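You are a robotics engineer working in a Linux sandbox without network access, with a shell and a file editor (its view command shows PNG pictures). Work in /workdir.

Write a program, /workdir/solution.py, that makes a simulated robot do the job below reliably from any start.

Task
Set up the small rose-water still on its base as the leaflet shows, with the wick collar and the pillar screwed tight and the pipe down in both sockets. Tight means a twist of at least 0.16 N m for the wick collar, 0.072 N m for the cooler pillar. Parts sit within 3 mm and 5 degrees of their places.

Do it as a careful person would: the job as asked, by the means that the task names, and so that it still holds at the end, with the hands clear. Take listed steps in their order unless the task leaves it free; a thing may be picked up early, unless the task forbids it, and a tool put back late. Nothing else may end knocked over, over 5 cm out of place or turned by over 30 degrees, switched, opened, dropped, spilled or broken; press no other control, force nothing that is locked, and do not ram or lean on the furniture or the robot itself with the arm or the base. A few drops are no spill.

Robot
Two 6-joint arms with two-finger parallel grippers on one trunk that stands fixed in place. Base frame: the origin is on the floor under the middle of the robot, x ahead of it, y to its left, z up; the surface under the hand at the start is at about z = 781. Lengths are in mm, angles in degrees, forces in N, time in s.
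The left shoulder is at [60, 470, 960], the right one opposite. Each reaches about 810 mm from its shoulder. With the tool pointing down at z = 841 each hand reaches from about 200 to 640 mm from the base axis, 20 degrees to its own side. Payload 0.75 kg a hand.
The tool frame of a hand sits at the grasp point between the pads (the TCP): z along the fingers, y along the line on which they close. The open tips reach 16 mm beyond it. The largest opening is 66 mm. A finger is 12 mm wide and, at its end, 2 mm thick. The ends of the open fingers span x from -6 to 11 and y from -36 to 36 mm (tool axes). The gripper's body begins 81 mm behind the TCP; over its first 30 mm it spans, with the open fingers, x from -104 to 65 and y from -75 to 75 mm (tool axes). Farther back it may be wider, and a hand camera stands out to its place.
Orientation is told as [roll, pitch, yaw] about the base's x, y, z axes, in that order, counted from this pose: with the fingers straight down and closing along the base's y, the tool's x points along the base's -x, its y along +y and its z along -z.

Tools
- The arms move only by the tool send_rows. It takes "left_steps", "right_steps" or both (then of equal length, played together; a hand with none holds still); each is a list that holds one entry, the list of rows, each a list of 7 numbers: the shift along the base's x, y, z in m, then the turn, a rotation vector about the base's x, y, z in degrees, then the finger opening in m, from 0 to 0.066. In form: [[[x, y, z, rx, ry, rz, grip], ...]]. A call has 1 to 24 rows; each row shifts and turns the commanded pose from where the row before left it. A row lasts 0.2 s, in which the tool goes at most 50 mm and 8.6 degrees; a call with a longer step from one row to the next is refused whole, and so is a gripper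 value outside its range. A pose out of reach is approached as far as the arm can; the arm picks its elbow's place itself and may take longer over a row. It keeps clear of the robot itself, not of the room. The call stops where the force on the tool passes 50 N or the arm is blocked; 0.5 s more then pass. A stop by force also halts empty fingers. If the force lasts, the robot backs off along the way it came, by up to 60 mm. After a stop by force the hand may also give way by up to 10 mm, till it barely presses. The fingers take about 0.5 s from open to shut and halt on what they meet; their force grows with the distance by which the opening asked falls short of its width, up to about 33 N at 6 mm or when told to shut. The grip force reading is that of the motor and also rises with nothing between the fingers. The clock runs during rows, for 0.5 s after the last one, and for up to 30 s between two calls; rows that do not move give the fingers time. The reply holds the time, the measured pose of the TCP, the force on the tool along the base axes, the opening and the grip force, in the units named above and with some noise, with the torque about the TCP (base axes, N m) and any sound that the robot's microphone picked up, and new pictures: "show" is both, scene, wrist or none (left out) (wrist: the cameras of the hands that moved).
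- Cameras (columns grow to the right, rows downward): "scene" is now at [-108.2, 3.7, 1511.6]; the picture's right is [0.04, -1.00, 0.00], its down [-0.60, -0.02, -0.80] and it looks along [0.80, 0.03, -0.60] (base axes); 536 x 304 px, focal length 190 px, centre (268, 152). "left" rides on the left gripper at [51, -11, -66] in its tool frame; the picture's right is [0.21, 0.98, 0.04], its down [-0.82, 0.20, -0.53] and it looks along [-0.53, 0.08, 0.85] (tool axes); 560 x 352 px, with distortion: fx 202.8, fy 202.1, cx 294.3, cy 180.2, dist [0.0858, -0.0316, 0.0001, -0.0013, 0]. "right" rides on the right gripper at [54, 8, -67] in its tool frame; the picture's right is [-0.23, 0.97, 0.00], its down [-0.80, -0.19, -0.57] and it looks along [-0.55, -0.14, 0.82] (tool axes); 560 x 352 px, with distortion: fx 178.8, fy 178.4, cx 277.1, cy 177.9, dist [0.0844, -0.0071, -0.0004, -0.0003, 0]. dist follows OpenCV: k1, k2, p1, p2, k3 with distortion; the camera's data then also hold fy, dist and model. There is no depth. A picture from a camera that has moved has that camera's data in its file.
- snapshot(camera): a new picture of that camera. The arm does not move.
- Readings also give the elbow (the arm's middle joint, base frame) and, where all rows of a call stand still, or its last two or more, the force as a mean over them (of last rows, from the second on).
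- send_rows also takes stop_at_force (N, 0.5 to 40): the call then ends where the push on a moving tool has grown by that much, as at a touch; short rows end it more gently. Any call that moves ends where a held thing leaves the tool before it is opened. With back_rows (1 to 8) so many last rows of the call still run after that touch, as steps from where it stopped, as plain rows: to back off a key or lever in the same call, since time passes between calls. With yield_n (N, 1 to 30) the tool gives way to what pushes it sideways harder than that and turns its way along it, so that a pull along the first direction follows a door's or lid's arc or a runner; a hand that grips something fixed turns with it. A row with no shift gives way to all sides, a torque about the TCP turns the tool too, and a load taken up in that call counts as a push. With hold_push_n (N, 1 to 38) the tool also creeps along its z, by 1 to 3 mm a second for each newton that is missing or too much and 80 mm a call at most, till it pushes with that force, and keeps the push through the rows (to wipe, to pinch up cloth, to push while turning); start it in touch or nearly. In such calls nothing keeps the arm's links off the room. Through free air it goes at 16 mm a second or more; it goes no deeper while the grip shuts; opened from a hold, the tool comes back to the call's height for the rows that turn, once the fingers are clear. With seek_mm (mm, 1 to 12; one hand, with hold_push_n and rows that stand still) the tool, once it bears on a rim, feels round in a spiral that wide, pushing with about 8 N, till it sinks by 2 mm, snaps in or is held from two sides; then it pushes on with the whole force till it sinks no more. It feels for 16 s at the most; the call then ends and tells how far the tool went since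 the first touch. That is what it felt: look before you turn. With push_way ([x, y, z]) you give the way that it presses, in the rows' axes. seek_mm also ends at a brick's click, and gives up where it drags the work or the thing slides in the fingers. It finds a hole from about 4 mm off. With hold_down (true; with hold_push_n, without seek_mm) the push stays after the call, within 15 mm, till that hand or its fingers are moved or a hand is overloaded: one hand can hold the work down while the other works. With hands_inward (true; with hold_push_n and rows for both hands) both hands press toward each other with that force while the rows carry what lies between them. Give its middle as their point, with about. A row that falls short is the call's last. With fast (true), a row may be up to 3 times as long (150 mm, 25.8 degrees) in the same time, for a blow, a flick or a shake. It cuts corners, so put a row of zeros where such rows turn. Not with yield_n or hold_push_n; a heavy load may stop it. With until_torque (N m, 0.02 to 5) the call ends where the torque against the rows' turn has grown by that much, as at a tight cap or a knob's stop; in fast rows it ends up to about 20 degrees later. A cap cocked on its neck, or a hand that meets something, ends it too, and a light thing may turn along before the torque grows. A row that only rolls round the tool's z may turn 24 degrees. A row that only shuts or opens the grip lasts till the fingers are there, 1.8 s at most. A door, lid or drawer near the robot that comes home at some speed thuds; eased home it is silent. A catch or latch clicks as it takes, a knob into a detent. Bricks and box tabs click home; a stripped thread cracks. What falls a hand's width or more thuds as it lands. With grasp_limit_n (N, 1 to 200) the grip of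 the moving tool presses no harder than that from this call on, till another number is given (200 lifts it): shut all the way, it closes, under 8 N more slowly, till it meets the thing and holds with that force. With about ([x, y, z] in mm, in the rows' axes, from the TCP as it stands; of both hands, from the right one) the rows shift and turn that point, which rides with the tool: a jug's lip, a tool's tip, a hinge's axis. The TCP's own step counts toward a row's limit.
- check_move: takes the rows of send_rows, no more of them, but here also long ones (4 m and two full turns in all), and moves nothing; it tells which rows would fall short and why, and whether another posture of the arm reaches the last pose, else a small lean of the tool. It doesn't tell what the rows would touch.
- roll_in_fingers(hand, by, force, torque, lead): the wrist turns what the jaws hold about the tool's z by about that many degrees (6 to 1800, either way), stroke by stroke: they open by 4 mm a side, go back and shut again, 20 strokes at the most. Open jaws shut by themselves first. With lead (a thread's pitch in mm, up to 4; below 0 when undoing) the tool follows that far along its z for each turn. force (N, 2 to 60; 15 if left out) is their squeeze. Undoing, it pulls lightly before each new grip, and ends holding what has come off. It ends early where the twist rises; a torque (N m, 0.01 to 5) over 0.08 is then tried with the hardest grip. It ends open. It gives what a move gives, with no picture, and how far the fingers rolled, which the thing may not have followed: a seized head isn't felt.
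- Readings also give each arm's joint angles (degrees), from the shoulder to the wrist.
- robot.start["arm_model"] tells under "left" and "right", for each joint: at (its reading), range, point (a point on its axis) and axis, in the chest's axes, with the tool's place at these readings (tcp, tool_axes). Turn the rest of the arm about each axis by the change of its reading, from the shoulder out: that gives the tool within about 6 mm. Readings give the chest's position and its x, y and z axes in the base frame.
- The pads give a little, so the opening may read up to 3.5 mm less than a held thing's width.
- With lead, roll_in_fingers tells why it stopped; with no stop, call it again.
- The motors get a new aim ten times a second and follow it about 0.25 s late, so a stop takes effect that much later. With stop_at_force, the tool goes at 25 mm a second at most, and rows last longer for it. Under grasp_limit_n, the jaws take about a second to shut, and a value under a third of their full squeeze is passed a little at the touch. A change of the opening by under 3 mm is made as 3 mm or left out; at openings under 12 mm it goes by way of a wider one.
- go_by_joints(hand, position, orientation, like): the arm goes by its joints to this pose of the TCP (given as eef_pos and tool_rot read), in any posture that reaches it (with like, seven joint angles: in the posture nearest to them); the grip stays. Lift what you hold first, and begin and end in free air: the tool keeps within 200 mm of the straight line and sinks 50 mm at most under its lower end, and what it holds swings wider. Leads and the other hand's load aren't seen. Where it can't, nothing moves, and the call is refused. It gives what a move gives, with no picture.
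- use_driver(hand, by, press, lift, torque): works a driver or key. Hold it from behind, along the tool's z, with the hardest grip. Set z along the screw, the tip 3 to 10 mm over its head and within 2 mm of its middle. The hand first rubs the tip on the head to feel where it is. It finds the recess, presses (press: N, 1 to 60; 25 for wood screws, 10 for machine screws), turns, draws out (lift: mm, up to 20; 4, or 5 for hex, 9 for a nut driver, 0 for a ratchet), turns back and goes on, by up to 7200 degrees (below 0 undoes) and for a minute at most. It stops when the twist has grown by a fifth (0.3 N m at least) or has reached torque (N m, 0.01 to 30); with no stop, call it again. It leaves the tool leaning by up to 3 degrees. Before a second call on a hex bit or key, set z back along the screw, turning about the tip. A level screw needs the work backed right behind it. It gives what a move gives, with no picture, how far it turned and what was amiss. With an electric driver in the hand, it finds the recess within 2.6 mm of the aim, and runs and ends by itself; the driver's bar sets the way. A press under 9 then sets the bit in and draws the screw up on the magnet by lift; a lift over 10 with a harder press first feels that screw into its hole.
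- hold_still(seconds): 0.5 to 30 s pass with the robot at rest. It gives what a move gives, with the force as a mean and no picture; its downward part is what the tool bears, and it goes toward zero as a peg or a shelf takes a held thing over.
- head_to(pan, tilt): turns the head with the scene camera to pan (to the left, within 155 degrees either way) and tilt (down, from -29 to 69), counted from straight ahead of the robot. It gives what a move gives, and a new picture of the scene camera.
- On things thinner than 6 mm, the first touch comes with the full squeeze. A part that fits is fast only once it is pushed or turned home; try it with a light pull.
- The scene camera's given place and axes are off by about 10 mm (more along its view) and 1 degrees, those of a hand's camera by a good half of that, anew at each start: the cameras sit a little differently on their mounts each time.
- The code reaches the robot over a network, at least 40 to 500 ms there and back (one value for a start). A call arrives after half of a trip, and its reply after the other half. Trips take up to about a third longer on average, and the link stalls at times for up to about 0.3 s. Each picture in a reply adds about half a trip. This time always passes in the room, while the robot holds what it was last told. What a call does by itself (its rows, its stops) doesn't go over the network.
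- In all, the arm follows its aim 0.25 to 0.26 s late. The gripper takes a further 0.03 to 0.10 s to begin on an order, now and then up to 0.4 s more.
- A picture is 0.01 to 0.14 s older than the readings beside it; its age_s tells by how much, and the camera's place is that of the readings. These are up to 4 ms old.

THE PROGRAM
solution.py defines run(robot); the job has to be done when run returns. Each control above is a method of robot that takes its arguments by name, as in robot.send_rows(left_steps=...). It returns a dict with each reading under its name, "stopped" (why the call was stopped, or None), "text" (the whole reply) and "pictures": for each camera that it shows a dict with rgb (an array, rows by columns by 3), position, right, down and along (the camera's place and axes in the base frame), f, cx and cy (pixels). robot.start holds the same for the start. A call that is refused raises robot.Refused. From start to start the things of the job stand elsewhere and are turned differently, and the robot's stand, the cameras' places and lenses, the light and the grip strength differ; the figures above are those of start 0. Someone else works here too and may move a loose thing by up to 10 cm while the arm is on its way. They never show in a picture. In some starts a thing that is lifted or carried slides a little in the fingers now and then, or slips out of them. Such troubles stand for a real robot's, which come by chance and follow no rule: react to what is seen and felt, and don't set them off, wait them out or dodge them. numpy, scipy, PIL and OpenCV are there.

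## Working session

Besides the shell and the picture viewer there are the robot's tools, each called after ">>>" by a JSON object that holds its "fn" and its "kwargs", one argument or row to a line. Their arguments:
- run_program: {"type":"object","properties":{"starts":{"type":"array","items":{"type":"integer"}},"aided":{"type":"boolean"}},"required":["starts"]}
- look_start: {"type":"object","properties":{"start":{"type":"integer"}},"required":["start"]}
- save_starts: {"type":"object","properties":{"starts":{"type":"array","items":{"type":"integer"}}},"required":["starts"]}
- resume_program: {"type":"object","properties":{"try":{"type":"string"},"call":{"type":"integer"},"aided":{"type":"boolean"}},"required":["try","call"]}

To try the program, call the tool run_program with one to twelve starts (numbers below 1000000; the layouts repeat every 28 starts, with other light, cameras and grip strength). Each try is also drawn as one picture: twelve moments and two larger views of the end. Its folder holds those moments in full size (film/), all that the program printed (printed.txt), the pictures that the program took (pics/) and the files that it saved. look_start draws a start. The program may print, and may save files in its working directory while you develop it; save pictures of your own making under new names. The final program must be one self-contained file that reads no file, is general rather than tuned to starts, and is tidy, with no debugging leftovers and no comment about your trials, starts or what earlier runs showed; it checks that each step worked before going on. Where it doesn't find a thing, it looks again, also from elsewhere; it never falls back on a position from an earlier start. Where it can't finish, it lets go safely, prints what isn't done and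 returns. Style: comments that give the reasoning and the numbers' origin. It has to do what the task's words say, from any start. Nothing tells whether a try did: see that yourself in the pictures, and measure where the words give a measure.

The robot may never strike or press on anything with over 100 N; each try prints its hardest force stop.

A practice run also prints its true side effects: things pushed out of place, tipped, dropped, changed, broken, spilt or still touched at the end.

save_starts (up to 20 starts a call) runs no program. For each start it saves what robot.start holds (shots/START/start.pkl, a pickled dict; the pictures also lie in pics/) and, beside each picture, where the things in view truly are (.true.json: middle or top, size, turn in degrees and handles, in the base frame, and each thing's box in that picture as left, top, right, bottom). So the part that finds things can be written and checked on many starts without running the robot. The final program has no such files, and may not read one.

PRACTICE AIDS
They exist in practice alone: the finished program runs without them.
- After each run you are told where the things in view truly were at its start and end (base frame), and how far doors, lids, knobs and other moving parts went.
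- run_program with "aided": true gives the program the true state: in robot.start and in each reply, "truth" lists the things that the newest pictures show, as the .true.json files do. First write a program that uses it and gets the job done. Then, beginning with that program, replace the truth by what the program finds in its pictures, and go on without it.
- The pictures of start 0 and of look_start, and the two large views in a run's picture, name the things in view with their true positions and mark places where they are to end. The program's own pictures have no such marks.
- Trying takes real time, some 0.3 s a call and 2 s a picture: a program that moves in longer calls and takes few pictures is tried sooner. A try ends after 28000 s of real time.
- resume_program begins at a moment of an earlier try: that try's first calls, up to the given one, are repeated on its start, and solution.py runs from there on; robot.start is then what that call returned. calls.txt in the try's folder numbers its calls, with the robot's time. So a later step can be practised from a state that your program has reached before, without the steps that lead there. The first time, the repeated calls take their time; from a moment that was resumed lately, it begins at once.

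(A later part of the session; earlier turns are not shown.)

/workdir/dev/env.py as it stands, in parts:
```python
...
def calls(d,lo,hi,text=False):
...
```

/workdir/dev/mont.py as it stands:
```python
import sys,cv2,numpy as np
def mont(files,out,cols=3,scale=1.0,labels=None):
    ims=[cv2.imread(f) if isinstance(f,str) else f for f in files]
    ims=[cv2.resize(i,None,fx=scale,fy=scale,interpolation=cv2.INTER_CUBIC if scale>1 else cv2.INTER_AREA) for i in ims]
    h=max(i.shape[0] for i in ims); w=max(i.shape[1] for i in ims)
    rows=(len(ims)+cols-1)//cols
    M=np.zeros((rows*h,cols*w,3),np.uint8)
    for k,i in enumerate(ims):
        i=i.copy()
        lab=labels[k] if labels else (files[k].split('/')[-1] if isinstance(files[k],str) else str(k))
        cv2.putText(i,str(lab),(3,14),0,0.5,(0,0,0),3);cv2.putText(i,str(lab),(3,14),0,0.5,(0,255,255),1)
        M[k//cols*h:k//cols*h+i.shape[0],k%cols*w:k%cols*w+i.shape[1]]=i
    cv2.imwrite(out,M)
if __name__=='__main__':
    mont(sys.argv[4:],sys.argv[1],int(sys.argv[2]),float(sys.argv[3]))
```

>>> {"fn": "run_program", "kwargs": {
  "starts": [209,212,213,215,217,218,219,220,221,222]
}}

```text
start 209: the program ran to its end; ended at 2021 s after 1019 calls; force stops 0; side effects: none; picture: runs/051_start209/film.png
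truly, at the start (base frame, mm): still base middle [564.0, 122.0, 805.0], turned -86.0 degrees; spirit burner middle [375.0, 368.0, 830.0], turned 16.0 degrees; stove ring middle [379.0, 481.0, 846.0], turned -108.0 degrees; still pot middle [574.0, 482.0, 854.0], turned -80.0 degrees; petal basket middle [488.0, 347.0, 841.0], turned -29.0 degrees; onion head middle [580.0, 364.0, 852.0], turned -74.0 degrees; receiver bottle middle [428.0, -263.0, 848.0], turned -69.0 degrees; drip funnel middle [450.0, -132.0, 814.0], turned 85.0 degrees; cooler drum middle [555.0, -154.0, 842.0], turned -99.0 degrees; swan neck pipe middle [653.0, -229.0, 834.0], turned -99.0 degrees; wick collar middle [419.0, -202.0, 823.0], turned 25.0 degrees; cooler pillar middle [568.0, -290.0, 874.0], turned 27.0 degrees; still cooler board middle [542.0, -211.0, 813.0], turned -99.0 degrees; still pot board middle [480.0, 434.0, 800.0], turned -86.0 degrees
truly, at the end (base frame, mm): still base middle [538.0, 102.0, 805.0], turned -96.0 degrees; spirit burner middle [546.0, 174.0, 819.0], turned 33.0 degrees; stove ring middle [546.0, 175.0, 843.0], turned -166.0 degrees; still pot middle [547.0, 177.0, 914.0], turned -143.0 degrees; onion head middle [547.0, 177.0, 988.0], turned -129.0 degrees; receiver bottle middle [528.0, 10.0, 838.0], turned -2.0 degrees; drip funnel middle [528.0, 9.0, 881.0], turned 135.0 degrees; cooler drum middle [547.0, 9.0, 957.0], turned -99.0 degrees; swan neck pipe middle [536.0, 95.0, 1027.0], turned -97.0 degrees; cooler pillar middle [584.0, 3.0, 890.0], turned -166.0 degrees; still pot board middle [480.0, 434.0, 800.0], turned -86.0 degrees
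truly, parts that move: kitchen scale tare button slides from 0 (shut) to 2 (open) mm: -0 at the start, -0 to -0 on the way, -0 at the end
Seated the burner: 1.0 mm aside, 1.4 mm up, 0.2 degrees off.
Seated the collar: 0.0 mm aside, 3.0 mm up, 0.0 degrees off.
Tightened the collar: 1000 degrees, 0.28 N m.
Seated the burner: 0.4 mm aside, 0.4 mm up, 0.8 degrees off.
Seated the ring: 0.6 mm aside, 0.7 mm up, 0.7 degrees off.
Seated the pot: 0.9 mm aside, 0.8 mm up, 0.4 degrees off.
Seated the basket: 0.7 mm aside, -0.7 mm up, 0.2 degrees off.
Seated the head: 0.7 mm aside, 0.1 mm up, 0.3 degrees off.
Seated the pillar: 0.0 mm aside, 3.8 mm up, 0.0 degrees off.
Tightened the pillar: 1440 degrees, 0.39 N m.
Seated the bottle: 0.3 mm aside, 0.4 mm up, 0.1 degrees off.
Seated the funnel: 1.1 mm aside, -0.4 mm up, 0.8 degrees off.
Seated the drum: 1.2 mm aside, 1.5 mm up, 1.5 degrees off.
Seated the pipe: 0.4 mm aside, -0.5 mm up, 2.7 degrees off.
The still is set up.

start 212: the program ran to its end; ended at 2663 s after 1326 calls; force stops 0; side effects: none; picture: runs/051_start212/film.png
truly, at the start (base frame, mm): still base middle [547.0, 23.0, 804.0], turned -91.0 degrees; spirit burner middle [687.0, -174.0, 826.0], turned -172.0 degrees; stove ring middle [686.0, -337.0, 843.0], turned -41.0 degrees; still pot middle [530.0, -377.0, 851.0], turned 49.0 degrees; petal basket middle [598.0, -201.0, 838.0], turned 115.0 degrees; onion head middle [514.0, -237.0, 849.0], turned -56.0 degrees; receiver bottle middle [525.0, 495.0, 847.0], turned -178.0 degrees; drip funnel middle [411.0, -262.0, 807.0], turned -79.0 degrees; cooler drum middle [521.0, 349.0, 841.0], turned 122.0 degrees; swan neck pipe middle [393.0, 329.0, 828.0], turned 119.0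 degrees; wick collar middle [587.0, 439.0, 822.0], turned -4.0 degrees; cooler pillar middle [417.0, 436.0, 873.0], turned 172.0 degrees; still cooler board middle [491.0, 399.0, 812.0], turned 125.0 degrees
truly, at the end (base frame, mm): still base middle [547.0, 23.0, 804.0], turned -91.0 degrees; spirit burner middle [549.0, 96.0, 818.0], turned -27.0 degrees; stove ring middle [548.0, 96.0, 842.0], turned 32.0 degrees; still pot middle [548.0, 97.0, 912.0], turned 15.0 degrees; onion head middle [547.0, 97.0, 987.0], turned -116.0 degrees; receiver bottle middle [546.0, -69.0, 837.0], turned 38.0 degrees; drip funnel middle [546.0, -69.0, 880.0], turned -112.0 degrees; cooler drum middle [564.0, -70.0, 956.0], turned -92.0 degrees; swan neck pipe middle [545.0, 14.0, 1026.0], turned -91.0 degrees; cooler pillar middle [602.0, -71.0, 889.0], turned 88.0 degrees; still cooler board middle [490.0, 399.0, 812.0], turned 125.0 degrees; small green t-shirt middle [318.0, 735.0, 822.0], its own corners (two of the hem, then the upper outer ends) [[308.0, 684.0, 795.0], [300.0, 749.0, 794.0], [281.0, 815.0, 794.0], [368.0, 678.0, 794.0]], the middle of its top edge [322.0, 791.0, 815.0], 20% lying open; small wicker basket middle [313.0, 732.0, 825.0], turned -79.0 degrees; saffron mortar middle [549.0, 697.0, 821.0], turned -79.0 degrees; still pot board middle [593.0, -290.0, 798.0], turned 104.0 degrees
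truly, parts that move: kitchen scale tare button slides from 0 (shut) to 2 (open) mm: -0 at the start, -0 to -0 on the way, -0 at the end; pepper mill crank turns from 0 (shut) to 360 (open) degrees: 0 at the start, 0 to 0 on the way, 0 at the end
Seated the burner: 0.6 mm aside, 1.3 mm up, 0.7 degrees off.
Seated the collar: 0.0 mm aside, 3.5 mm up, 0.0 degrees off.
Tightened the collar: 1220 degrees, 0.45 N m.
Seated the burner: 0.2 mm aside, 0.6 mm up, 0.4 degrees off.
Seated the ring: 0.3 mm aside, 0.7 mm up, 0.5 degrees off.
Starting over with the pot: the pot is not where it was.
Seated the pot: 1.9 mm aside, -0.2 mm up, 0.7 degrees off.
Seated the basket: 0.3 mm aside, -0.4 mm up, 0.3 degrees off.
Seated the head: 1.3 mm aside, 0.8 mm up, 0.3 degrees off.
Seated the pillar: 0.0 mm aside, 4.1 mm up, 0.0 degrees off.
Tightened the pillar: 1728 degrees, 0.13 N m.
Seated the bottle: 0.4 mm aside, 1.0 mm up, 0.3 degrees off.
Seated the funnel: 1.9 mm aside, -0.4 mm up, 0.1 degrees off.
Seated the drum: 0.7 mm aside, 1.9 mm up, 1.1 degrees off.
Starting over with the pipe: the pipe does not go into its seat.
Seated the pipe: 0.6 mm aside, 1.2 mm up, 0.6 degrees off.
The still is set up.

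start 213: the program ran to its end; ended at 2287 s after 1067 calls; force stops 0; side effects: none; picture: runs/051_start213/film.png
truly, at the start (base frame, mm): still base middle [471.0, -28.0, 805.0], turned -85.0 degrees; spirit burner middle [476.0, -267.0, 831.0], turned -99.0 degrees; stove ring middle [517.0, -420.0, 847.0], turned 136.0 degrees; still pot middle [342.0, -382.0, 855.0], turned 71.0 degrees; petal basket middle [540.0, -264.0, 842.0], turned 103.0 degrees; onion head middle [369.0, -278.0, 853.0], turned 15.0 degrees; receiver bottle middle [623.0, 367.0, 848.0], turned -38.0 degrees; drip funnel middle [734.0, 266.0, 802.0], turned -108.0 degrees; cooler drum middle [510.0, 237.0, 843.0], turned 77.0 degrees; swan neck pipe middle [414.0, 314.0, 835.0], turned 80.0 degrees; wick collar middle [624.0, 292.0, 823.0], turned -84.0 degrees; cooler pillar middle [499.0, 374.0, 875.0], turned 14.0 degrees; small green t-shirt middle [494.0, 708.0, 823.0], its own corners (two of the hem, then the upper outer ends) [[469.0, 662.0, 796.0], [480.0, 727.0, 796.0], [481.0, 795.0, 796.0], [525.0, 639.0, 796.0]], the middle of its top edge [513.0, 761.0, 816.0], 20% lying open; small wicker basket middle [488.0, 707.0, 826.0], turned -95.0 degrees; still pot board middle [446.0, -349.0, 800.0], turned 85.0 degrees
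truly, at the end (base frame, mm): still base middle [472.0, -30.0, 805.0], turned -85.0 degrees; spirit burner middle [466.0, 44.0, 819.0], turned -63.0 degrees; stove ring middle [465.0, 44.0, 844.0], turned -85.0 degrees; still pot middle [464.0, 44.0, 914.0], turned -174.0 degrees; onion head middle [464.0, 43.0, 989.0], turned 120.0 degrees; receiver bottle middle [481.0, -122.0, 839.0], turned -114.0 degrees; drip funnel middle [480.0, -123.0, 881.0], turned 162.0 degrees; cooler drum middle [499.0, -121.0, 958.0], turned -85.0 degrees; swan neck pipe middle [471.0, -40.0, 1028.0], turned -85.0 degrees; wick collar middle [466.0, 44.0, 841.0], turned 147.0 degrees; cooler pillar middle [537.0, -118.0, 891.0], turned 122.0 degrees; still pot board middle [446.0, -349.0, 800.0], turned 85.0 degrees; still cooler board middle [524.0, 293.0, 813.0], turned 80.0 degrees; small green t-shirt middle [494.0, 708.0, 823.0], its own corners (two of the hem, then the upper outer ends) [[469.0, 662.0, 796.0], [480.0, 727.0, 796.0], [481.0, 795.0, 796.0], [525.0, 639.0, 796.0]], the middle of its top edge [513.0, 761.0, 816.0], 20% lying open; small wicker basket middle [488.0, 707.0, 826.0], turned -95.0 degrees
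truly, parts that move: kitchen scale tare button slides from 0 (shut) to 2 (open) mm: -0 at the start, -0 to -0 on the way, -0 at the end
Seated the burner: 0.1 mm aside, 1.2 mm up, 0.4 degrees off.
Starting over with the collar: the bottle seems to have moved.
Seated the collar: 0.0 mm aside, 4.0 mm up, 0.0 degrees off.
Tightened the collar: 1250 degrees, 0.51 N m.
Seated the burner: 0.4 mm aside, 0.7 mm up, 0.4 degrees off.
Seated the ring: 1.6 mm aside, 0.6 mm up, 1.4 degrees off.
Seated the pot: 1.1 mm aside, 2.6 mm up, 0.6 degrees off.
Seated the basket: 0.4 mm aside, -0.4 mm up, 0.5 degrees off.
Seated the head: 0.4 mm aside, -0.5 mm up, 0.6 degrees off.
Seated the pillar: 0.0 mm aside, 4.1 mm up, 0.0 degrees off.
Tightened the pillar: 1580 degrees, 0.33 N m.
Seated the bottle: 3.0 mm aside, 2.0 mm up, 1.4 degrees off.
Seated the funnel: 2.3 mm aside, -0.7 mm up, 0.7 degrees off.
Seated the drum: 0.5 mm aside, 1.7 mm up, 2.0 degrees off.
Seated the pipe: 0.4 mm aside, 0.5 mm up, 1.2 degrees off.
The still is set up.

start 215: the program ran to its end; ended at 2060 s after 1125 calls; force stops 0; side effects: rs head on the floor; picture: runs/051_start215/film.png
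truly, at the start (base frame, mm): still base middle [556.0, -14.0, 794.0], turned -66.0 degrees; spirit burner middle [386.0, 228.0, 816.0], turned -19.0 degrees; stove ring middle [397.0, 383.0, 833.0], turned -89.0 degrees; still pot middle [524.0, 407.0, 841.0], turned -69.0 degrees; petal basket middle [470.0, 286.0, 828.0], turned 85.0 degrees; onion head middle [599.0, 324.0, 839.0], turned 8.0 degrees; receiver bottle middle [496.0, -401.0, 836.0], turned 23.0 degrees; drip funnel middle [446.0, -289.0, 803.0], turned -132.0 degrees; cooler drum middle [551.0, -274.0, 831.0], turned -79.0 degrees; swan neck pipe middle [666.0, -311.0, 823.0], turned -79.0 degrees; wick collar middle [457.0, -338.0, 812.0], turned 79.0 degrees; cooler pillar middle [609.0, -396.0, 862.0], turned 178.0 degrees; still cooler board middle [557.0, -332.0, 802.0], turned -79.0 degrees; still pot board middle [479.0, 357.0, 788.0], turned -71.0 degrees
truly, at the end (base frame, mm): still base middle [559.0, -17.0, 794.0], turned -66.0 degrees; spirit burner middle [529.0, 49.0, 807.0], turned 88.0 degrees; stove ring middle [531.0, 50.0, 832.0], turned 160.0 degrees; still pot middle [531.0, 50.0, 901.0], turned -94.0 degrees; petal basket middle [532.0, 49.0, 927.0], turned 68.0 degrees; receiver bottle middle [496.0, -401.0, 836.0], turned 23.0 degrees; drip funnel middle [446.0, -289.0, 803.0], turned -132.0 degrees; cooler drum middle [551.0, -274.0, 831.0], turned -79.0 degrees; swan neck pipe middle [666.0, -311.0, 823.0], turned -79.0 degrees; wick collar middle [529.0, 49.0, 829.0], turned 15.0 degrees; cooler pillar middle [648.0, -77.0, 878.0], turned -40.0 degrees; still pot board middle [479.0, 357.0, 788.0], turned -71.0 degrees; small green t-shirt middle [331.0,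 713.0, 812.0], its own corners (two of the hem, then the upper outer ends) [[319.0, 663.0, 785.0], [313.0, 728.0, 784.0], [296.0, 794.0, 785.0], [379.0, 655.0, 785.0]], the middle of its top edge [336.0, 770.0, 805.0], 20% lying open; small wicker basket middle [326.0, 711.0, 815.0], turned -80.0 degrees; still cooler board middle [557.0, -332.0, 802.0], turned -79.0 degrees; saffron mortar middle [561.0, 670.0, 811.0], turned -80.0 degrees
truly, parts that move: kitchen scale tare button slides from 0 (shut) to 2 (open) mm: -0 at the start, -0 to -0 on the way, -0 at the end
Seated the burner: 0.6 mm aside, 1.5 mm up, 0.6 degrees off.
Seated the collar: 0.0 mm aside, 3.3 mm up, 0.0 degrees off.
Tightened the collar: 1030 degrees, 0.26 N m.
Starting over with the burner: a move would leave the right arm's reach.
Seated the burner: 0.3 mm aside, 1.0 mm up, 0.3 degrees off.
Seated the ring: 0.7 mm aside, 0.5 mm up, 0.4 degrees off.
Seated the pot: 1.8 mm aside, 1.1 mm up, 0.1 degrees off.
Seated the basket: 0.3 mm aside, -0.3 mm up, 0.4 degrees off.
Seated the head: 0.4 mm aside, -0.5 mm up, 0.6 degrees off.
Seated the pillar: 0.0 mm aside, 3.4 mm up, 0.0 degrees off.
Starting over with the pillar: something was heard to fall.
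Starting over with the pot: the left arm has no free way.
Starting over with the pot: the left arm has no free way.
Seated the pot: 1.4 mm aside, 0.4 mm up, 0.3 degrees off.
Starting over with the basket: no hand can bring the basket to its place.
Starting over with the basket: no hand can bring the basket to its place.
Starting over with the basket: no hand can bring the basket to its place.
Starting over with the basket: no hand can bring the basket to its place.
Starting over with the basket: no hand can bring the basket to its place.
Stopped: no hand can bring the basket to its place. Not done: seat the basket, seat the head, tighten the pillar, seat the bottle, seat the funnel, seat the drum, seat the pipe.

start 217: the program ran to its end; ended at 1970 s after 1060 calls; force stops 0; side effects: none; picture: runs/051_start217/film.png
truly, at the start (base frame, mm): still base middle [478.0, -86.0, 797.0], turned -81.0 degrees; spirit burner middle [435.0, -415.0, 820.0], turned -94.0 degrees; stove ring middle [555.0, -490.0, 837.0], turned 172.0 degrees; still pot middle [529.0, -363.0, 845.0], turned -33.0 degrees; petal basket middle [409.0, -347.0, 832.0], turned 36.0 degrees; onion head middle [449.0, -493.0, 843.0], turned -149.0 degrees; receiver bottle middle [492.0, 304.0, 841.0], turned -35.0 degrees; drip funnel middle [329.0, -385.0, 800.0], turned 158.0 degrees; cooler drum middle [435.0, 154.0, 835.0], turned 98.0 degrees; swan neck pipe middle [317.0, 198.0, 827.0], turned 98.0 degrees; wick collar middle [534.0, 246.0, 815.0], turned 8.0 degrees; cooler pillar middle [381.0, 282.0, 868.0], turned -67.0 degrees; still cooler board middle [431.0, 213.0, 805.0], turned 98.0 degrees; still pot board middle [493.0, -422.0, 791.0], turned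 -179.0 degrees
truly, at the end (base frame, mm): still base middle [478.0, -88.0, 797.0], turned -81.0 degrees; spirit burner middle [466.0, -13.0, 811.0], turned 60.0 degrees; stove ring middle [466.0, -14.0, 836.0], turned 157.0 degrees; still pot middle [467.0, -14.0, 908.0], turned 24.0 degrees; onion head middle [467.0, -13.0, 984.0], turned -64.0 degrees; receiver bottle middle [492.0, -182.0, 831.0], turned 49.0 degrees; drip funnel middle [493.0, -182.0, 874.0], turned 179.0 degrees; cooler drum middle [511.0, -177.0, 952.0], turned -83.0 degrees; swan neck pipe middle [477.0, -97.0, 1024.0], turned -83.0 degrees; cooler pillar middle [549.0, -173.0, 884.0], turned -27.0 degrees; small green t-shirt middle [348.0, 639.0, 815.0], its own corners (two of the hem, then the upper outer ends) [[331.0, 590.0, 787.0], [332.0, 656.0, 787.0], [321.0, 723.0, 787.0], [390.0, 577.0, 787.0]], the middle of its top edge [358.0, 695.0, 808.0], 20% lying open; small wicker basket middle [342.0, 637.0, 817.0], turned -86.0 degrees; still pot board middle [493.0, -422.0, 791.0], turned -179.0 degrees; saffron mortar middle [563.0, 512.0, 814.0], turned -106.0 degrees; still cooler board middle [431.0, 213.0, 805.0], turned 98.0 degrees
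truly, parts that move: kitchen scale tare button slides from 0 (shut) to 2 (open) mm: -0 at the start, -0 to -0 on the way, -0 at the end
Seated the burner: 0.8 mm aside, 1.4 mm up, 0.6 degrees off.
Seated the collar: 0.0 mm aside, 4.2 mm up, 0.0 degrees off.
Tightened the collar: 1379 degrees, 0.67 N m.
Seated the burner: 0.6 mm aside, 0.7 mm up, 0.4 degrees off.
Seated the ring: 0.8 mm aside, 0.5 mm up, 0.3 degrees off.
Seated the pot: 0.4 mm aside, 0.2 mm up, 1.0 degrees off.
Seated the basket: 0.3 mm aside, -0.4 mm up, 0.3 degrees off.
Seated the head: 1.3 mm aside, -0.9 mm up, 1.0 degrees off.
Seated the pillar: 0.0 mm aside, 4.1 mm up, 0.0 degrees off.
Tightened the pillar: 1660 degrees, 0.52 N m.
Starting over with the bottle: the bottle is not where it was.
Seated the bottle: 0.3 mm aside, 0.2 mm up, 0.8 degrees off.
Seated the funnel: 0.6 mm aside, 0.8 mm up, 0.5 degrees off.
Seated the drum: 1.4 mm aside, 1.2 mm up, 1.9 degrees off.
Seated the pipe: 0.2 mm aside, -0.8 mm up, 3.8 degrees off.
The still is set up.

start 218: the program ran to its end; ended at 1847 s after 1083 calls; force stops 0; side effects: none; picture: runs/051_start218/film.png
truly, at the start (base frame, mm): still base middle [593.0, -71.0, 801.0], turned -93.0 degrees; spirit burner middle [595.0, 195.0, 825.0], turned -100.0 degrees; stove ring middle [516.0, 307.0, 841.0], turned 31.0 degrees; still pot middle [692.0, 287.0, 848.0], turned -156.0 degrees; petal basket middle [508.0, 192.0, 836.0], turned 110.0 degrees; onion head middle [714.0, 169.0, 846.0], turned -53.0 degrees; receiver bottle middle [363.0, -444.0, 842.0], turned -8.0 degrees; drip funnel middle [321.0, -322.0, 804.0], turned -64.0 degrees; cooler drum middle [483.0, -325.0, 836.0], turned -101.0 degrees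; swan neck pipe middle [575.0, -400.0, 829.0], turned -101.0 degrees; wick collar middle [358.0, -353.0, 818.0], turned -73.0 degrees; cooler pillar middle [492.0, -456.0, 867.0], turned 4.0 degrees; small green t-shirt middle [612.0, 669.0, 819.0], its own corners (two of the hem, then the upper outer ends) [[583.0, 625.0, 792.0], [601.0, 689.0, 792.0], [608.0, 757.0, 792.0], [636.0, 597.0, 792.0]], the middle of its top edge [637.0, 720.0, 812.0], 20% lying open; small wicker basket middle [606.0, 668.0, 822.0], turned -101.0 degrees; still cooler board middle [468.0, -380.0, 808.0], turned -101.0 degrees; saffron mortar middle [766.0, 597.0, 819.0], turned -60.0 degrees
truly, at the end (base frame, mm): still base middle [570.0, -58.0, 801.0], turned -81.0 degrees; spirit burner middle [559.0, 12.0, 814.0], turned 33.0 degrees; stove ring middle [558.0, 12.0, 837.0], turned 134.0 degrees; still pot middle [558.0, 13.0, 905.0], turned 172.0 degrees; onion head middle [558.0, 14.0, 977.0], turned -66.0 degrees; receiver bottle middle [584.0, -146.0, 833.0], turned 103.0 degrees; drip funnel middle [584.0, -147.0, 874.0], turned -11.0 degrees; cooler drum middle [602.0, -141.0, 947.0], turned -84.0 degrees; swan neck pipe middle [571.0, -65.0, 1014.0], turned -80.0 degrees; wick collar middle [559.0, 12.0, 835.0], turned -152.0 degrees; cooler pillar middle [638.0, -138.0, 883.0], turned -53.0 degrees; still cooler board middle [468.0, -380.0, 808.0], turned -101.0 degrees; small green t-shirt middle [612.0, 669.0, 819.0], its own corners (two of the hem, then the upper outer ends) [[583.0, 625.0, 792.0], [601.0, 689.0, 792.0], [608.0, 757.0, 792.0], [636.0, 597.0, 792.0]], the middle of its top edge [637.0, 720.0, 812.0], 20% lying open
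truly, parts that move: kitchen scale tare button slides from 0 (shut) to 2 (open) mm: -0 at the start, -0 to -0 on the way, -0 at the end
Seated the burner: 0.6 mm aside, 1.8 mm up, 0.3 degrees off.
Seated the collar: 0.0 mm aside, 4.5 mm up, 0.0 degrees off.
Tightened the collar: 1326 degrees, 0.22 N m.
Seated the burner: 0.7 mm aside, 1.0 mm up, 0.2 degrees off.
Seated the ring: 1.6 mm aside, 0.5 mm up, 0.4 degrees off.
Seated the pot: 1.3 mm aside, 0.2 mm up, 0.1 degrees off.
Seated the basket: 0.7 mm aside, -0.1 mm up, 0.5 degrees off.
Seated the head: 0.6 mm aside, -0.9 mm up, 0.2 degrees off.
Seated the pillar: 0.0 mm aside, 3.7 mm up, 0.0 degrees off.
Tightened the pillar: 1620 degrees, 0.17 N m.
Seated the bottle: 0.9 mm aside, -0.3 mm up, 0.5 degrees off.
Seated the funnel: 0.6 mm aside, 0.6 mm up, 0.5 degrees off.
Seated the drum: 0.4 mm aside, 1.1 mm up, 1.7 degrees off.
Seated the pipe: 0.8 mm aside, -0.0 mm up, 3.6 degrees off.
The still is set up.

start 219: the program ran to its end; ended at 1952 s after 1004 calls; force stops 0; side effects: none; picture: runs/051_start219/film.png
truly, at the start (base frame, mm): still base middle [570.0, -91.0, 797.0], turned -101.0 degrees; spirit burner middle [513.0, 147.0, 823.0], turned -55.0 degrees; stove ring middle [455.0, 318.0, 839.0], turned 104.0 degrees; still pot middle [611.0, 267.0, 846.0], turned 29.0 degrees; petal basket middle [429.0, 173.0, 834.0], turned 10.0 degrees; onion head middle [617.0, 141.0, 844.0], turned 7.0 degrees; receiver bottle middle [407.0, -486.0, 839.0], turned 148.0 degrees; drip funnel middle [410.0, -346.0, 806.0], turned -135.0 degrees; cooler drum middle [512.0, -369.0, 833.0], turned -100.0 degrees; swan neck pipe middle [605.0, -445.0, 826.0], turned -100.0 degrees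; wick collar middle [387.0, -406.0, 815.0], turned -91.0 degrees; cooler pillar middle [522.0, -502.0, 865.0], turned -20.0 degrees; still pot board middle [553.0, 241.0, 793.0], turned -97.0 degrees; still cooler board middle [497.0, -425.0, 805.0], turned -100.0 degrees
truly, at the end (base frame, mm): still base middle [554.0, -75.0, 797.0], turned -91.0 degrees; spirit burner middle [556.0, -3.0, 810.0], turned -2.0 degrees; stove ring middle [555.0, -3.0, 834.0], turned -126.0 degrees; still pot middle [555.0, -3.0, 903.0], turned -36.0 degrees; onion head middle [556.0, -2.0, 975.0], turned -32.0 degrees; receiver bottle middle [554.0, -165.0, 829.0], turned -106.0 degrees; drip funnel middle [554.0, -165.0, 871.0], turned -86.0 degrees; cooler drum middle [572.0, -164.0, 945.0], turned -93.0 degrees; swan neck pipe middle [553.0, -82.0, 1013.0], turned -92.0 degrees; cooler pillar middle [608.0, -166.0, 880.0], turned -154.0 degrees; still cooler board middle [497.0, -425.0, 805.0], turned -100.0 degrees; small green t-shirt middle [535.0, 640.0, 816.0], its own corners (two of the hem, then the upper outer ends) [[512.0, 593.0, 788.0], [521.0, 659.0, 788.0], [519.0, 727.0, 788.0], [569.0, 573.0, 788.0]], the middle of its top edge [553.0, 694.0, 809.0], 20% lying open; small wicker basket middle [530.0, 639.0, 818.0], turned -93.0 degrees
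truly, parts that move: kitchen scale tare button slides from 0 (shut) to 2 (open) mm: -0 at the start, -0 to -0 on the way, -0 at the end
Seated the burner: 0.9 mm aside, 1.4 mm up, 0.4 degrees off.
Seated the collar: 0.0 mm aside, 4.0 mm up, 0.0 degrees off.
Tightened the collar: 1250 degrees, 0.23 N m.
Seated the burner: 0.4 mm aside, 1.1 mm up, 0.3 degrees off.
Seated the ring: 0.3 mm aside, 1.3 mm up, 0.2 degrees off.
Seated the pot: 1.2 mm aside, 1.0 mm up, 0.9 degrees off.
Seated the basket: 0.8 mm aside, -0.8 mm up, 0.8 degrees off.
Seated the head: 0.4 mm aside, -0.7 mm up, 0.6 degrees off.
Seated the pillar: 0.0 mm aside, 4.1 mm up, 0.0 degrees off.
Tightened the pillar: 1620 degrees, 0.22 N m.
Seated the bottle: 0.3 mm aside, 0.4 mm up, 0.7 degrees off.
Seated the funnel: 0.5 mm aside, 0.9 mm up, 0.7 degrees off.
Seated the drum: 0.4 mm aside, 2.0 mm up, 0.9 degrees off.
Seated the pipe: 1.8 mm aside, 0.4 mm up, 1.7 degrees off.
The still is set up.

start 220: the program ran to its end; ended at 1800 s after 1016 calls; force stops 0; side effects: none; picture: runs/051_start220/film.png
truly, at the start (base frame, mm): still base middle [510.0, -21.0, 791.0], turned -107.0 degrees; spirit burner middle [515.0, -287.0, 817.0], turned 36.0 degrees; stove ring middle [498.0, -419.0, 833.0], turned -85.0 degrees; still pot middle [323.0, -391.0, 841.0], turned 166.0 degrees; petal basket middle [424.0, -285.0, 828.0], turned 50.0 degrees; onion head middle [338.0, -279.0, 839.0], turned -86.0 degrees; receiver bottle middle [572.0, 480.0, 834.0], turned 154.0 degrees; drip funnel middle [632.0, 335.0, 801.0], turned -65.0 degrees; cooler drum middle [526.0, 317.0, 829.0], turned 102.0 degrees; swan neck pipe middle [407.0, 351.0, 821.0], turned 102.0 degrees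; wick collar middle [599.0, 402.0, 809.0], turned -65.0 degrees; cooler pillar middle [463.0, 439.0, 861.0], turned -68.0 degrees; still pot board middle [413.0, -352.0, 786.0], turned 83.0 degrees; still cooler board middle [517.0, 375.0, 799.0], turned 102.0 degrees
truly, at the end (base frame, mm): still base middle [513.0, -20.0, 791.0], turned -106.0 degrees; stove ring middle [534.0, 52.0, 830.0], turned 51.0 degrees; still pot middle [533.0, 51.0, 900.0], turned 94.0 degrees; onion head middle [533.0, 51.0, 975.0], turned -173.0 degrees; receiver bottle middle [487.0, -109.0, 825.0], turned 17.0 degrees; drip funnel middle [487.0, -109.0, 867.0], turned -19.0 degrees; cooler drum middle [505.0, -114.0, 944.0], turned -106.0 degrees; swan neck pipe middle [508.0, -29.0, 1014.0], turned -107.0 degrees; cooler pillar middle [542.0, -125.0, 877.0], turned 149.0 degrees; still pot board middle [413.0, -352.0, 786.0], turned 83.0 degrees; still cooler board middle [518.0, 375.0, 799.0], turned 102.0 degrees; small green t-shirt middle [482.0, 726.0, 809.0], its own corners (two of the hem, then the upper outer ends) [[457.0, 680.0, 782.0], [469.0, 745.0, 781.0], [470.0, 813.0, 782.0], [513.0, 657.0, 782.0]], the middle of its top edge [502.0, 779.0, 802.0], 20% lying open; small wicker basket middle [477.0, 725.0, 812.0], turned -96.0 degrees
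truly, parts that move: kitchen scale tare button slides from 0 (shut) to 2 (open) mm: -0 at the start, -0 to -0 on the way, -0 at the end
Seated the burner: 0.8 mm aside, 1.1 mm up, 0.3 degrees off.
Seated the collar: 0.0 mm aside, 4.9 mm up, 0.0 degrees off.
Tightened the collar: 1300 degrees, 0.33 N m.
Seated the burner: 0.6 mm aside, 0.8 mm up, 0.8 degrees off.
Seated the ring: 1.9 mm aside, 0.7 mm up, 0.5 degrees off.
Seated the pot: 0.3 mm aside, 1.0 mm up, 0.2 degrees off.
Seated the basket: 0.3 mm aside, -0.6 mm up, 0.5 degrees off.
Seated the head: 0.3 mm aside, -0.5 mm up, 0.7 degrees off.
Seated the pillar: 0.0 mm aside, 4.1 mm up, 0.0 degrees off.
Tightened the pillar: 1523 degrees, 0.14 N m.
Seated the bottle: 0.8 mm aside, 0.7 mm up, 0.4 degrees off.
Seated the funnel: 1.6 mm aside, -0.5 mm up, 0.3 degrees off.
Seated the drum: 0.7 mm aside, 1.3 mm up, 1.6 degrees off.
Seated the pipe: 0.3 mm aside, -0.3 mm up, 2.2 degrees off.
The still is set up.

start 221: the program ran to its end; ended at 1540 s after 930 calls; force stops 0; side effects: none; picture: runs/051_start221/film.png
truly, at the start (base frame, mm): still base middle [542.0, 38.0, 806.0], turned -77.0 degrees; spirit burner middle [399.0, 362.0, 831.0], turned 147.0 degrees; stove ring middle [451.0, 496.0, 847.0], turned -2.0 degrees; still pot middle [608.0, 397.0, 855.0], turned 7.0 degrees; petal basket middle [470.0, 316.0, 842.0], turned 127.0 degrees; onion head middle [545.0, 286.0, 853.0], turned -147.0 degrees; receiver bottle middle [389.0, -378.0, 849.0], turned -16.0 degrees; drip funnel middle [380.0, -218.0, 815.0], turned -87.0 degrees; cooler drum middle [487.0, -219.0, 843.0], turned -88.0 degrees; swan neck pipe middle [596.0, -275.0, 835.0], turned -88.0 degrees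; wick collar middle [380.0, -306.0, 824.0], turned 48.0 degrees; cooler pillar middle [525.0, -350.0, 875.0], turned 64.0 degrees; still cooler board middle [484.0, -278.0, 814.0], turned -88.0 degrees; still pot board middle [508.0, 396.0, 801.0], turned -115.0 degrees
truly, at the end (base frame, mm): still base middle [547.0, 34.0, 806.0], turned -75.0 degrees; spirit burner middle [529.0, 104.0, 820.0], turned 160.0 degrees; stove ring middle [528.0, 104.0, 844.0], turned -155.0 degrees; still pot middle [528.0, 104.0, 914.0], turned -7.0 degrees; onion head middle [527.0, 104.0, 988.0], turned 174.0 degrees; receiver bottle middle [572.0, -55.0, 839.0], turned 67.0 degrees; drip funnel middle [572.0, -55.0, 881.0], turned -131.0 degrees; cooler drum middle [589.0, -50.0, 957.0], turned -76.0 degrees; swan neck pipe middle [547.0, 24.0, 1027.0], turned -75.0 degrees; wick collar middle [529.0, 104.0, 842.0], turned 160.0 degrees; cooler pillar middle [626.0, -41.0, 891.0], turned -165.0 degrees; still pot board middle [508.0, 396.0, 801.0], turned -115.0 degrees; still cooler board middle [484.0, -278.0, 814.0], turned -88.0 degrees; small green t-shirt middle [368.0, 777.0, 824.0], its own corners (two of the hem, then the upper outer ends) [[351.0, 728.0, 797.0], [352.0, 793.0, 796.0], [342.0, 861.0, 797.0], [410.0, 714.0, 797.0]], the middle of its top edge [379.0, 833.0, 817.0], 20% lying open; small wicker basket middle [363.0, 775.0, 827.0], turned -86.0 degrees
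truly, parts that move: kitchen scale tare button slides from 0 (shut) to 2 (open) mm: -0 at the start, -0 to -0 on the way, -0 at the end
Seated the burner: 0.3 mm aside, 1.1 mm up, 0.7 degrees off.
Seated the collar: 0.0 mm aside, 3.5 mm up, 0.0 degrees off.
Tightened the collar: 1102 degrees, 0.51 N m.
Seated the burner: 0.6 mm aside, 0.9 mm up, 0.3 degrees off.
Seated the ring: 0.9 mm aside, 1.2 mm up, 0.4 degrees off.
Seated the pot: 0.3 mm aside, 0.9 mm up, 0.6 degrees off.
Seated the basket: 0.7 mm aside, -0.6 mm up, 0.2 degrees off.
Seated the head: 0.1 mm aside, -1.2 mm up, 0.8 degrees off.
Seated the pillar: 0.0 mm aside, 3.1 mm up, 0.0 degrees off.
Tightened the pillar: 1278 degrees, 0.44 N m.
Seated the bottle: 0.4 mm aside, -0.1 mm up, 0.2 degrees off.
Seated the funnel: 1.3 mm aside, 0.4 mm up, 0.8 degrees off.
Seated the drum: 0.7 mm aside, 2.5 mm up, 1.6 degrees off.
Seated the pipe: 0.2 mm aside, 0.9 mm up, 2.8 degrees off.
The still is set up.

start 222: the program ran to its end; ended at 2015 s after 1176 calls; force stops 0; side effects: none; picture: runs/051_start222/film.png
truly, at the start (base frame, mm): still base middle [596.0, -32.0, 797.0], turned -106.0 degrees; spirit burner middle [496.0, 258.0, 821.0], turned -95.0 degrees; stove ring middle [515.0, 388.0, 837.0], turned -104.0 degrees; still pot middle [699.0, 383.0, 845.0], turned 69.0 degrees; petal basket middle [600.0, 238.0, 833.0], turned 136.0 degrees; onion head middle [684.0, 245.0, 843.0], turned 34.0 degrees; receiver bottle middle [422.0, -374.0, 839.0], turned 150.0 degrees; drip funnel middle [354.0, -228.0, 800.0], turned 30.0 degrees; cooler drum middle [522.0, -277.0, 833.0], turned -100.0 degrees; swan neck pipe middle [614.0, -351.0, 825.0], turned -100.0 degrees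; wick collar middle [392.0, -302.0, 815.0], turned -170.0 degrees; cooler pillar middle [532.0, -408.0, 864.0], turned -99.0 degrees; still cooler board middle [508.0, -332.0, 805.0], turned -100.0 degrees
truly, at the end (base frame, mm): still base middle [578.0, -14.0, 797.0], turned -98.0 degrees; spirit burner middle [589.0, 56.0, 810.0], turned 172.0 degrees; stove ring middle [588.0, 55.0, 834.0], turned 167.0 degrees; still pot middle [588.0, 56.0, 902.0], turned 28.0 degrees; onion head middle [587.0, 55.0, 973.0], turned -10.0 degrees; receiver bottle middle [566.0, -103.0, 829.0], turned -134.0 degrees; drip funnel middle [566.0, -103.0, 870.0], turned -38.0 degrees; cooler drum middle [583.0, -106.0, 943.0], turned -97.0 degrees; swan neck pipe middle [577.0, -25.0, 1011.0], turned -98.0 degrees; wick collar middle [589.0, 56.0, 832.0], turned -173.0 degrees; cooler pillar middle [619.0, -111.0, 879.0], turned 120.0 degrees; still cooler board middle [508.0, -332.0, 805.0], turned -100.0 degrees
truly, parts that move: kitchen scale tare button slides from 0 (shut) to 2 (open) mm: -0 at the start, -0 to -0 on the way, -0 at the end
Seated the burner: 0.6 mm aside, 1.5 mm up, 0.2 degrees off.
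Seated the collar: 0.0 mm aside, 4.4 mm up, 0.0 degrees off.
Starting over with the collar: stopped in row 3 (right hand): the held thing left the tool; the commanded pose is now the measured one.
Tightened the collar: 1540 degrees, 0.45 N m.
Seated the burner: 0.9 mm aside, 0.5 mm up, 0.7 degrees off.
Seated the ring: 0.8 mm aside, 0.8 mm up, 0.2 degrees off.
Seated the pot: 0.8 mm aside, 0.4 mm up, 0.2 degrees off.
Seated the basket: 0.2 mm aside, -0.1 mm up, 0.5 degrees off.
Seated the head: 1.1 mm aside, -0.2 mm up, 1.4 degrees off.
Seated the pillar: 0.0 mm aside, 3.0 mm up, 0.0 degrees off.
Tightened the pillar: 1404 degrees, 0.14 N m.
Seated the bottle: 0.3 mm aside, -0.1 mm up, 0.2 degrees off.
Seated the funnel: 0.9 mm aside, 0.1 mm up, 0.4 degrees off.
Seated the drum: 1.0 mm aside, 2.2 mm up, 1.5 degrees off.
Seated the pipe: 0.3 mm aside, 1.6 mm up, 1.2 degrees off.
The still is set up.
```

```bash
cd /workdir && cp solution.py old/solution_051.py; ls runs/051_start215 runs/051_start215/film; grep -n -i "thud\|stop" runs/051_start215/calls.txt | head; sed -n 1,3p runs/051_start215/calls.txt
```

```text
runs/051_start215:
calls.txt
film
film.png
pics
printed.txt
solution.py

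runs/051_start215/film:
00_0s.png
01_69s.png
02_120s.png
03_193s.png
04_311s.png
05_477s.png
06_665s.png
07_872s.png
08_1073s.png
09_1322s.png
10_1672s.png
11_2060s.png
1 2.6 s send_rows
2 5.2 s send_rows
3 7.0 s send_rows
```

View /workdir/runs/051_start215/film.png

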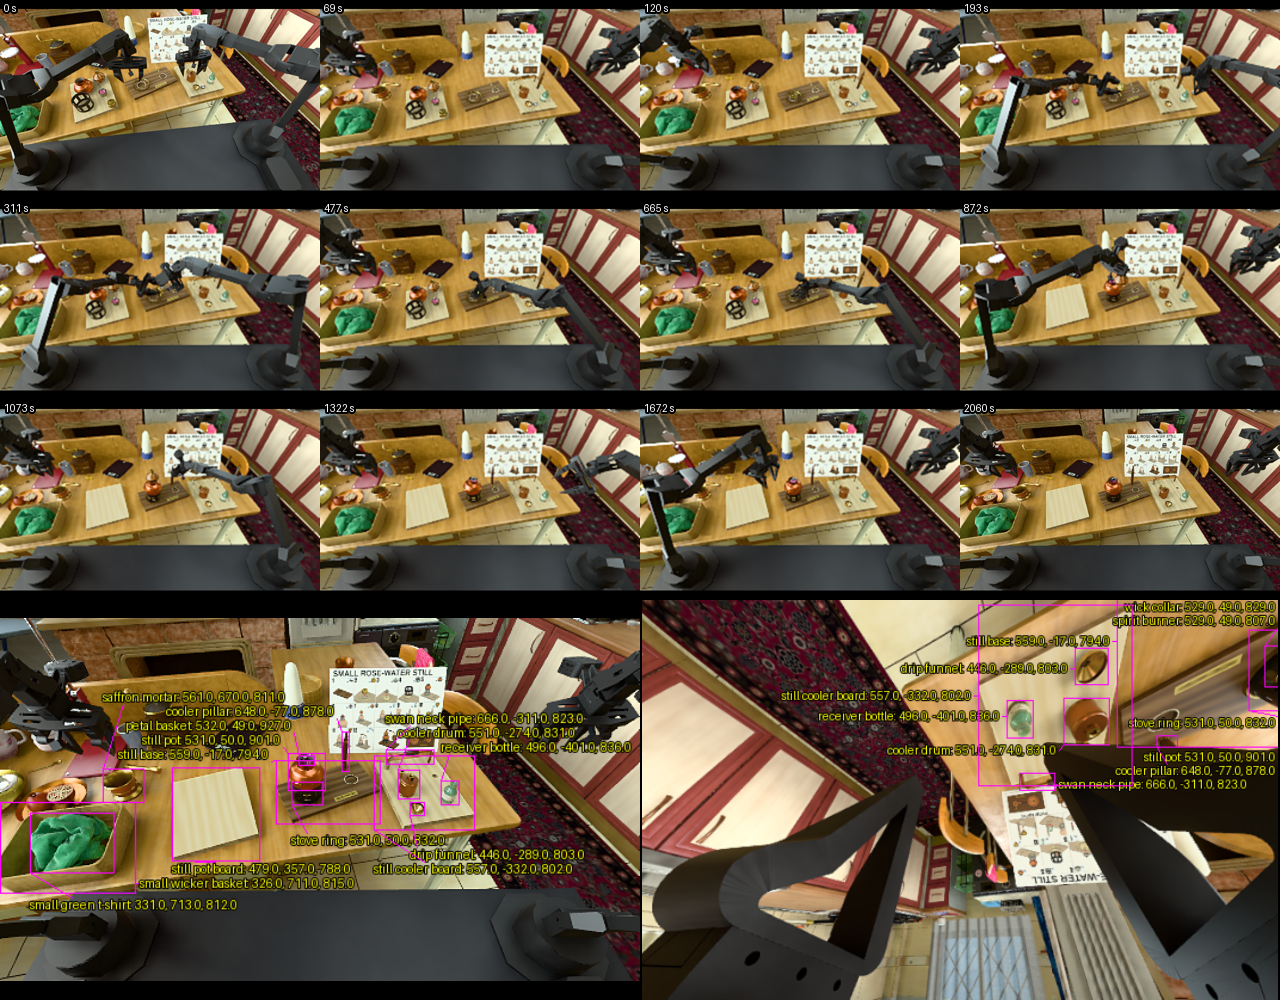

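```bash
cd /workdir && for d in runs/03[5-8]_*; do echo == $d; tail -5 $d/printed.txt | cut -c1-160; tail -4 $d/dbg.txt | cut -c1-160; head -1 $d/dbg.txt; tail -1 $d/calls.txt; done; for d in 034_start1 042_start23 046_start104 050_start124; do echo == $d; grep -n "^== seat pillar\|^== tighten pillar\|SOUND\|^FAIL" runs/$d/dbg.txt | head -6 | cut -c1-120; done; ls dev/x*.py
```

```text
== runs/035_start1
start [44.9, 52.7, 0.0, 43.8, -39.1, 68.5, 81.9] None [('onion h', [488.0, 33.0, 974.0], 0)]
509 [21.8, 50.6, 0.0, 48.2, 48.5, 64.9, -74.2] thud, thud, thud, thud [('onion h', [1106.0, -597.0, 33.0], 120)]
511 782.1 s send_rows
== runs/036_start1
2 [45.3, 53.1, 0.0, 42.6, -39.0, 69.1, 81.9] 30.4 None [([793.0, -191.0, 41.0], 69)]
3 [44.4, 48.1, 0.0, 52.3, -39.1, 60.0, 79.3] 30.4 None [([740.0, -95.0, 41.0], 69)]
4 [43.2, 44.2, 0.0, 59.5, -38.5, 51.8, 74.2] 30.4 None [([792.0, -14.0, 41.0], 69)]
5 [41.8, 40.7, 0.0, 66.3, -37.5, 43.1, 68.7] 30.4 None [([871.0, -7.0, 41.0], 69)]
6 [40.1, 38.5, 0.0, 70.3, -33.7, 36.2, 59.8] 30.4 None [([922.0, -45.0, 41.0], 69)]
516 783.9 s send_rows
== runs/037_start1
open [45.2, 53.1, 0.0, 43.0, -39.0, 69.0, 82.0] 30.4 [-5.2, -5.3, 1.8] None [([1036.0, -663.0, 33.0], 119)]
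step [45.3, 53.1, 0.0, 42.7, -39.0, 69.0, 82.0] 30.4 [-14.4, -14.8, -2.0] None [([972.0, -687.0, 33.0], 119)]
step [45.3, 53.1, 0.0, 42.6, -39.0, 69.0, 82.1] 30.4 [4.1, 4.3, 0.3] None [([947.0, -607.0, 33.0], 119)]
step [45.3, 53.1, 0.0, 42.7, -39.1, 69.0, 82.3] 30.4 [9.6, 9.1, -0.1] None [([1039.0, -619.0, 33.0], 120)]
step [45.3, 53.1, 0.0, 42.3, -39.1, 69.5, 81.9] 30.4 [-7.6, -8.8, -4.4] None [([957.0, -673.0, 33.0], 120)]
515 785.7 s send_rows
== runs/038_start1
open [587.1, -106.6, 907.6] [45.2, 53.1, 0.0, 43.1, -39.0, 69.0, 82.1] None [([487.0, 33.0, 974.0], 0)]
15 [573.9, -73.9, 909.0] [48.3, 59.2, 0.0, 31.2, -38.5, 75.3, 81.1] None [([487.0, 33.0, 974.0], 0)]
520 782.3 s send_rows
== 034_start1
20:FAIL burner the burner is not where it was 17
282:== seat pillar call 409 t 638.8
323:== tighten pillar call 456 t 689.7
550:FAIL pipe the pipe does not sit right 752
577:FAIL pot the pot is nowhere to be seen 801
601:FAIL pot the pot is nowhere to be seen 847
== 042_start23
266:FAIL ring the pot seems to have moved 349
402:== seat pillar call 539 t 1024.5
442:== tighten pillar call 589 t 1122.9
503:SOUND 657 thud
504:FAIL pillar something was heard to fall 657
539:FAIL pot the left arm has no free way 718
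== 046_start104
354:FAIL basket the basket is not where it was 448
444:== seat pillar call 574 t 931.0
487:== tighten pillar call 627 t 1051.5
631:SOUND 859 thud
632:FAIL pillar something was heard to fall 859
634:SOUND 860 thud, thud, thud
== 050_start124
445:== seat pillar call 525 t 877.9
489:== tighten pillar call 581 t 1012.6
622:SOUND 732 thud, thud
623:FAIL pillar something was heard to fall 732
655:FAIL pot the left arm has no free way 794
743:FAIL basket no hand can bring the basket to its place 859
dev/x1.py
dev/x10.py
dev/x11.py
dev/x12.py
dev/x13.py
dev/x14.py
dev/x15.py
dev/x16.py
dev/x17.py
dev/x18.py
dev/x19.py
dev/x2.py
dev/x20.py
dev/x21.py
dev/x22.py
dev/x23.py
dev/x24.py
dev/x25.py
dev/x26.py
dev/x3.py
dev/x4.py
dev/x5.py
dev/x6.py
dev/x7.py
dev/x8.py
dev/x9.py
dev/xl.pytail: cannot open 'runs/035_start1/dbg.txt' for reading: No such file or directory
head: cannot open 'runs/035_start1/dbg.txt' for reading: No such file or directory
tail: cannot open 'runs/036_start1/dbg.txt' for reading: No such file or directory
head: cannot open 'runs/036_start1/dbg.txt' for reading: No such file or directory
tail: cannot open 'runs/037_start1/dbg.txt' for reading: No such file or directory
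head: cannot open 'runs/037_start1/dbg.txt' for reading: No such file or directory
tail: cannot open 'runs/038_start1/dbg.txt' for reading: No such file or directory
head: cannot open 'runs/038_start1/dbg.txt' for reading: No such file or directory
```

```bash
cd /workdir/dev && python3 -c "
from env import *
calls('050s124',712,732)" | cut -c1-150; cat build.py
```

```text
712 r 1 [0. 0. 0.] [-0.  0.  0.] 31 gap 31.0 1197.4 [ 647. -122.  913.] [ 22.  52.  47.  40.  51. -65.] F [-18.  -6.  -0.] 
713 r 2 [0. 0. 0.] [0. 0. 0.] 0 gap 16.7 1199.0 [ 648. -122.  912.] [ 22.  52.  46.  40.  52. -65.] F [-19.  -7.   0.] 
714 r 3 [-3.  5. 27.] [  3.  -3. -19.] 0 gap 16.7 1200.3 [ 645. -120.  917.] [ 26.  44.  62.  31.  30. -46.] F [12.  4. -1.] 
715 r 3 [-1.  5.  5.] [  3.  -1. -19.] 0 gap 16.7 1201.6 [ 644. -115.  922.] [32. 42. 66. -9. 22.  7.] F [12.  8.  1.] 
716 r 3 [  1.   3. -20.] [  1.   1. -19.] 0 gap 16.7 1202.9 [ 645. -112.  925.] [ 38.  45.  61. -42.  34.  52.] F [-11. -11.   1.] 
717 r 3 [ 3. -1.  4.] [  1.  -1. -20.] 0 gap 16.7 1204.2 [ 647. -112.  928.] [ 42.  55.  42. -49.  56.  68.] F [-14. -13.   0.] 
718 r 2 [0. 0. 0.] [0. 0. 0.] 31 gap 30.7 1205.5 [ 647. -112.  929.] [ 42.  55.  41. -49.  57.  69.] F [-15. -14.  -1.] 
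719 r 12 [  1. -12. -17.] [-7.  4. 77.] 31 gap 30.7 1208.7 [ 647. -124.  912.] [ 22.  52.  48.  40.  51. -65.] F [-17.  -6.  -0.] 
720 snapshot 
721 r 1 [-0. -0. -1.] [-0.  0. -0.] 31 gap 30.7 1210.0 [ 647. -123.  912.] [ 22.  52.  47.  40.  51. -65.] F [-4. -2.  2.] 
722 r 2 [0. 0. 0.] [0. 0. 0.] 0 gap 16.8 1211.5 [ 647. -124.  912.] [ 22.  52.  47.  40.  52. -65.] F [-18.  -8.   1.] 
723 r 3 [-3.  5. 27.] [  3.  -3. -19.] 0 gap 16.8 1212.8 [ 645. -121.  916.] [ 26.  44.  62.  31.  31. -46.] F [11.  3.  0.] 
724 r 3 [-1.  5.  5.] [  3.  -1. -19.] 0 gap 16.8 1214.1 [ 644. -116.  922.] [32. 42. 66. -8. 22.  7.] F [ 7.  4. -2.] 
725 r 3 [  1.   3. -19.] [  1.   1. -19.] 0 gap 16.8 1215.5 [ 644. -112.  925.] [ 38.  45.  61. -42.  33.  53.] F [-10.  -8.   0.] 
726 r 3 [ 3. -1.  4.] [  1.  -1. -20.] 0 gap 16.8 1216.8 [ 646. -111.  928.] [ 42.  55.  42. -49.  56.  69.] F [-13. -12.  -0.] 
727 r 2 [0. 0. 0.] [0. 0. 0.] 31 gap 30.8 1218.1 [ 646. -111.  928.] [ 42.  55.  42. -49.  56.  70.] F [-5. -5.  1.] 
728 r 12 [  1. -12. -16.] [-7.  4. 77.] 31 gap 30.8 1221.2 [ 647. -124.  912.] [ 22.  52.  48.  40.  51. -65.] F [-18.  -6.  -1.] 
729 snapshot 
730 r 1 [0. 2. 0.] [-0.  0.  0.] 31 gap 30.8 1222.5 [ 648. -123.  912.] [ 22.  52.  47.  40.  51. -65.] F [-17.  -6.  -0.] 
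731 r 2 [0. 0. 0.] [0. 0. 0.] 0 gap 16.9 1224.2 [ 647. -123.  912.] [ 22.  53.  46.  40.  52. -65.] F [0. 0. 2.] 
732 r 3 [-4.  4. 27.] [  3.  -3. -19.] 0 gap 16.9 1225.6 [ 645. -121.  916.] [ 26.  44.  62.  31.  31. -46.] F [14.  5. -1.] 
import sys,glob,re,dis,builtins,ast
parts=[open(f).read().rstrip('\n') for f in sorted(glob.glob('/workdir/src/*.py'))]
if len(sys.argv)==1: parts=['\n'.join(l for l in p.split('\n') if not(l.endswith('# dbg') or l.lstrip().startswith('dbg('))) for p in parts]
for f in sys.argv[1:]: parts.append(open(f'/workdir/dev/{f}.py').read().rstrip('\n'))
src='\n\n\n'.join(parts)+'\n'; code=compile(src,'solution.py','exec')
import os,tempfile; os.chdir(tempfile.mkdtemp()); G={}; exec(code,G)
def walk(c):
    for i in dis.get_instructions(c):
        if i.opname=='LOAD_GLOBAL' and i.argval not in G and not hasattr(builtins,i.argval): print('UNDEFINED',i.argval,c.co_name)
    for k in c.co_consts:
        if hasattr(k,'co_code'): walk(k)
walk(code)
for n in ast.walk(ast.parse(src)):
    nm=n.name if isinstance(n,(ast.FunctionDef,ast.ClassDef)) else n.id if isinstance(n,ast.Name) and isinstance(n.ctx,ast.Store) else None
    if len(sys.argv)==1 and nm and nm not in('_','run','__init__') and len(re.findall(r'\b'+nm+r'\b',src))<2: print('unused',nm)
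open('/workdir/solution.py','w').write(src)
```

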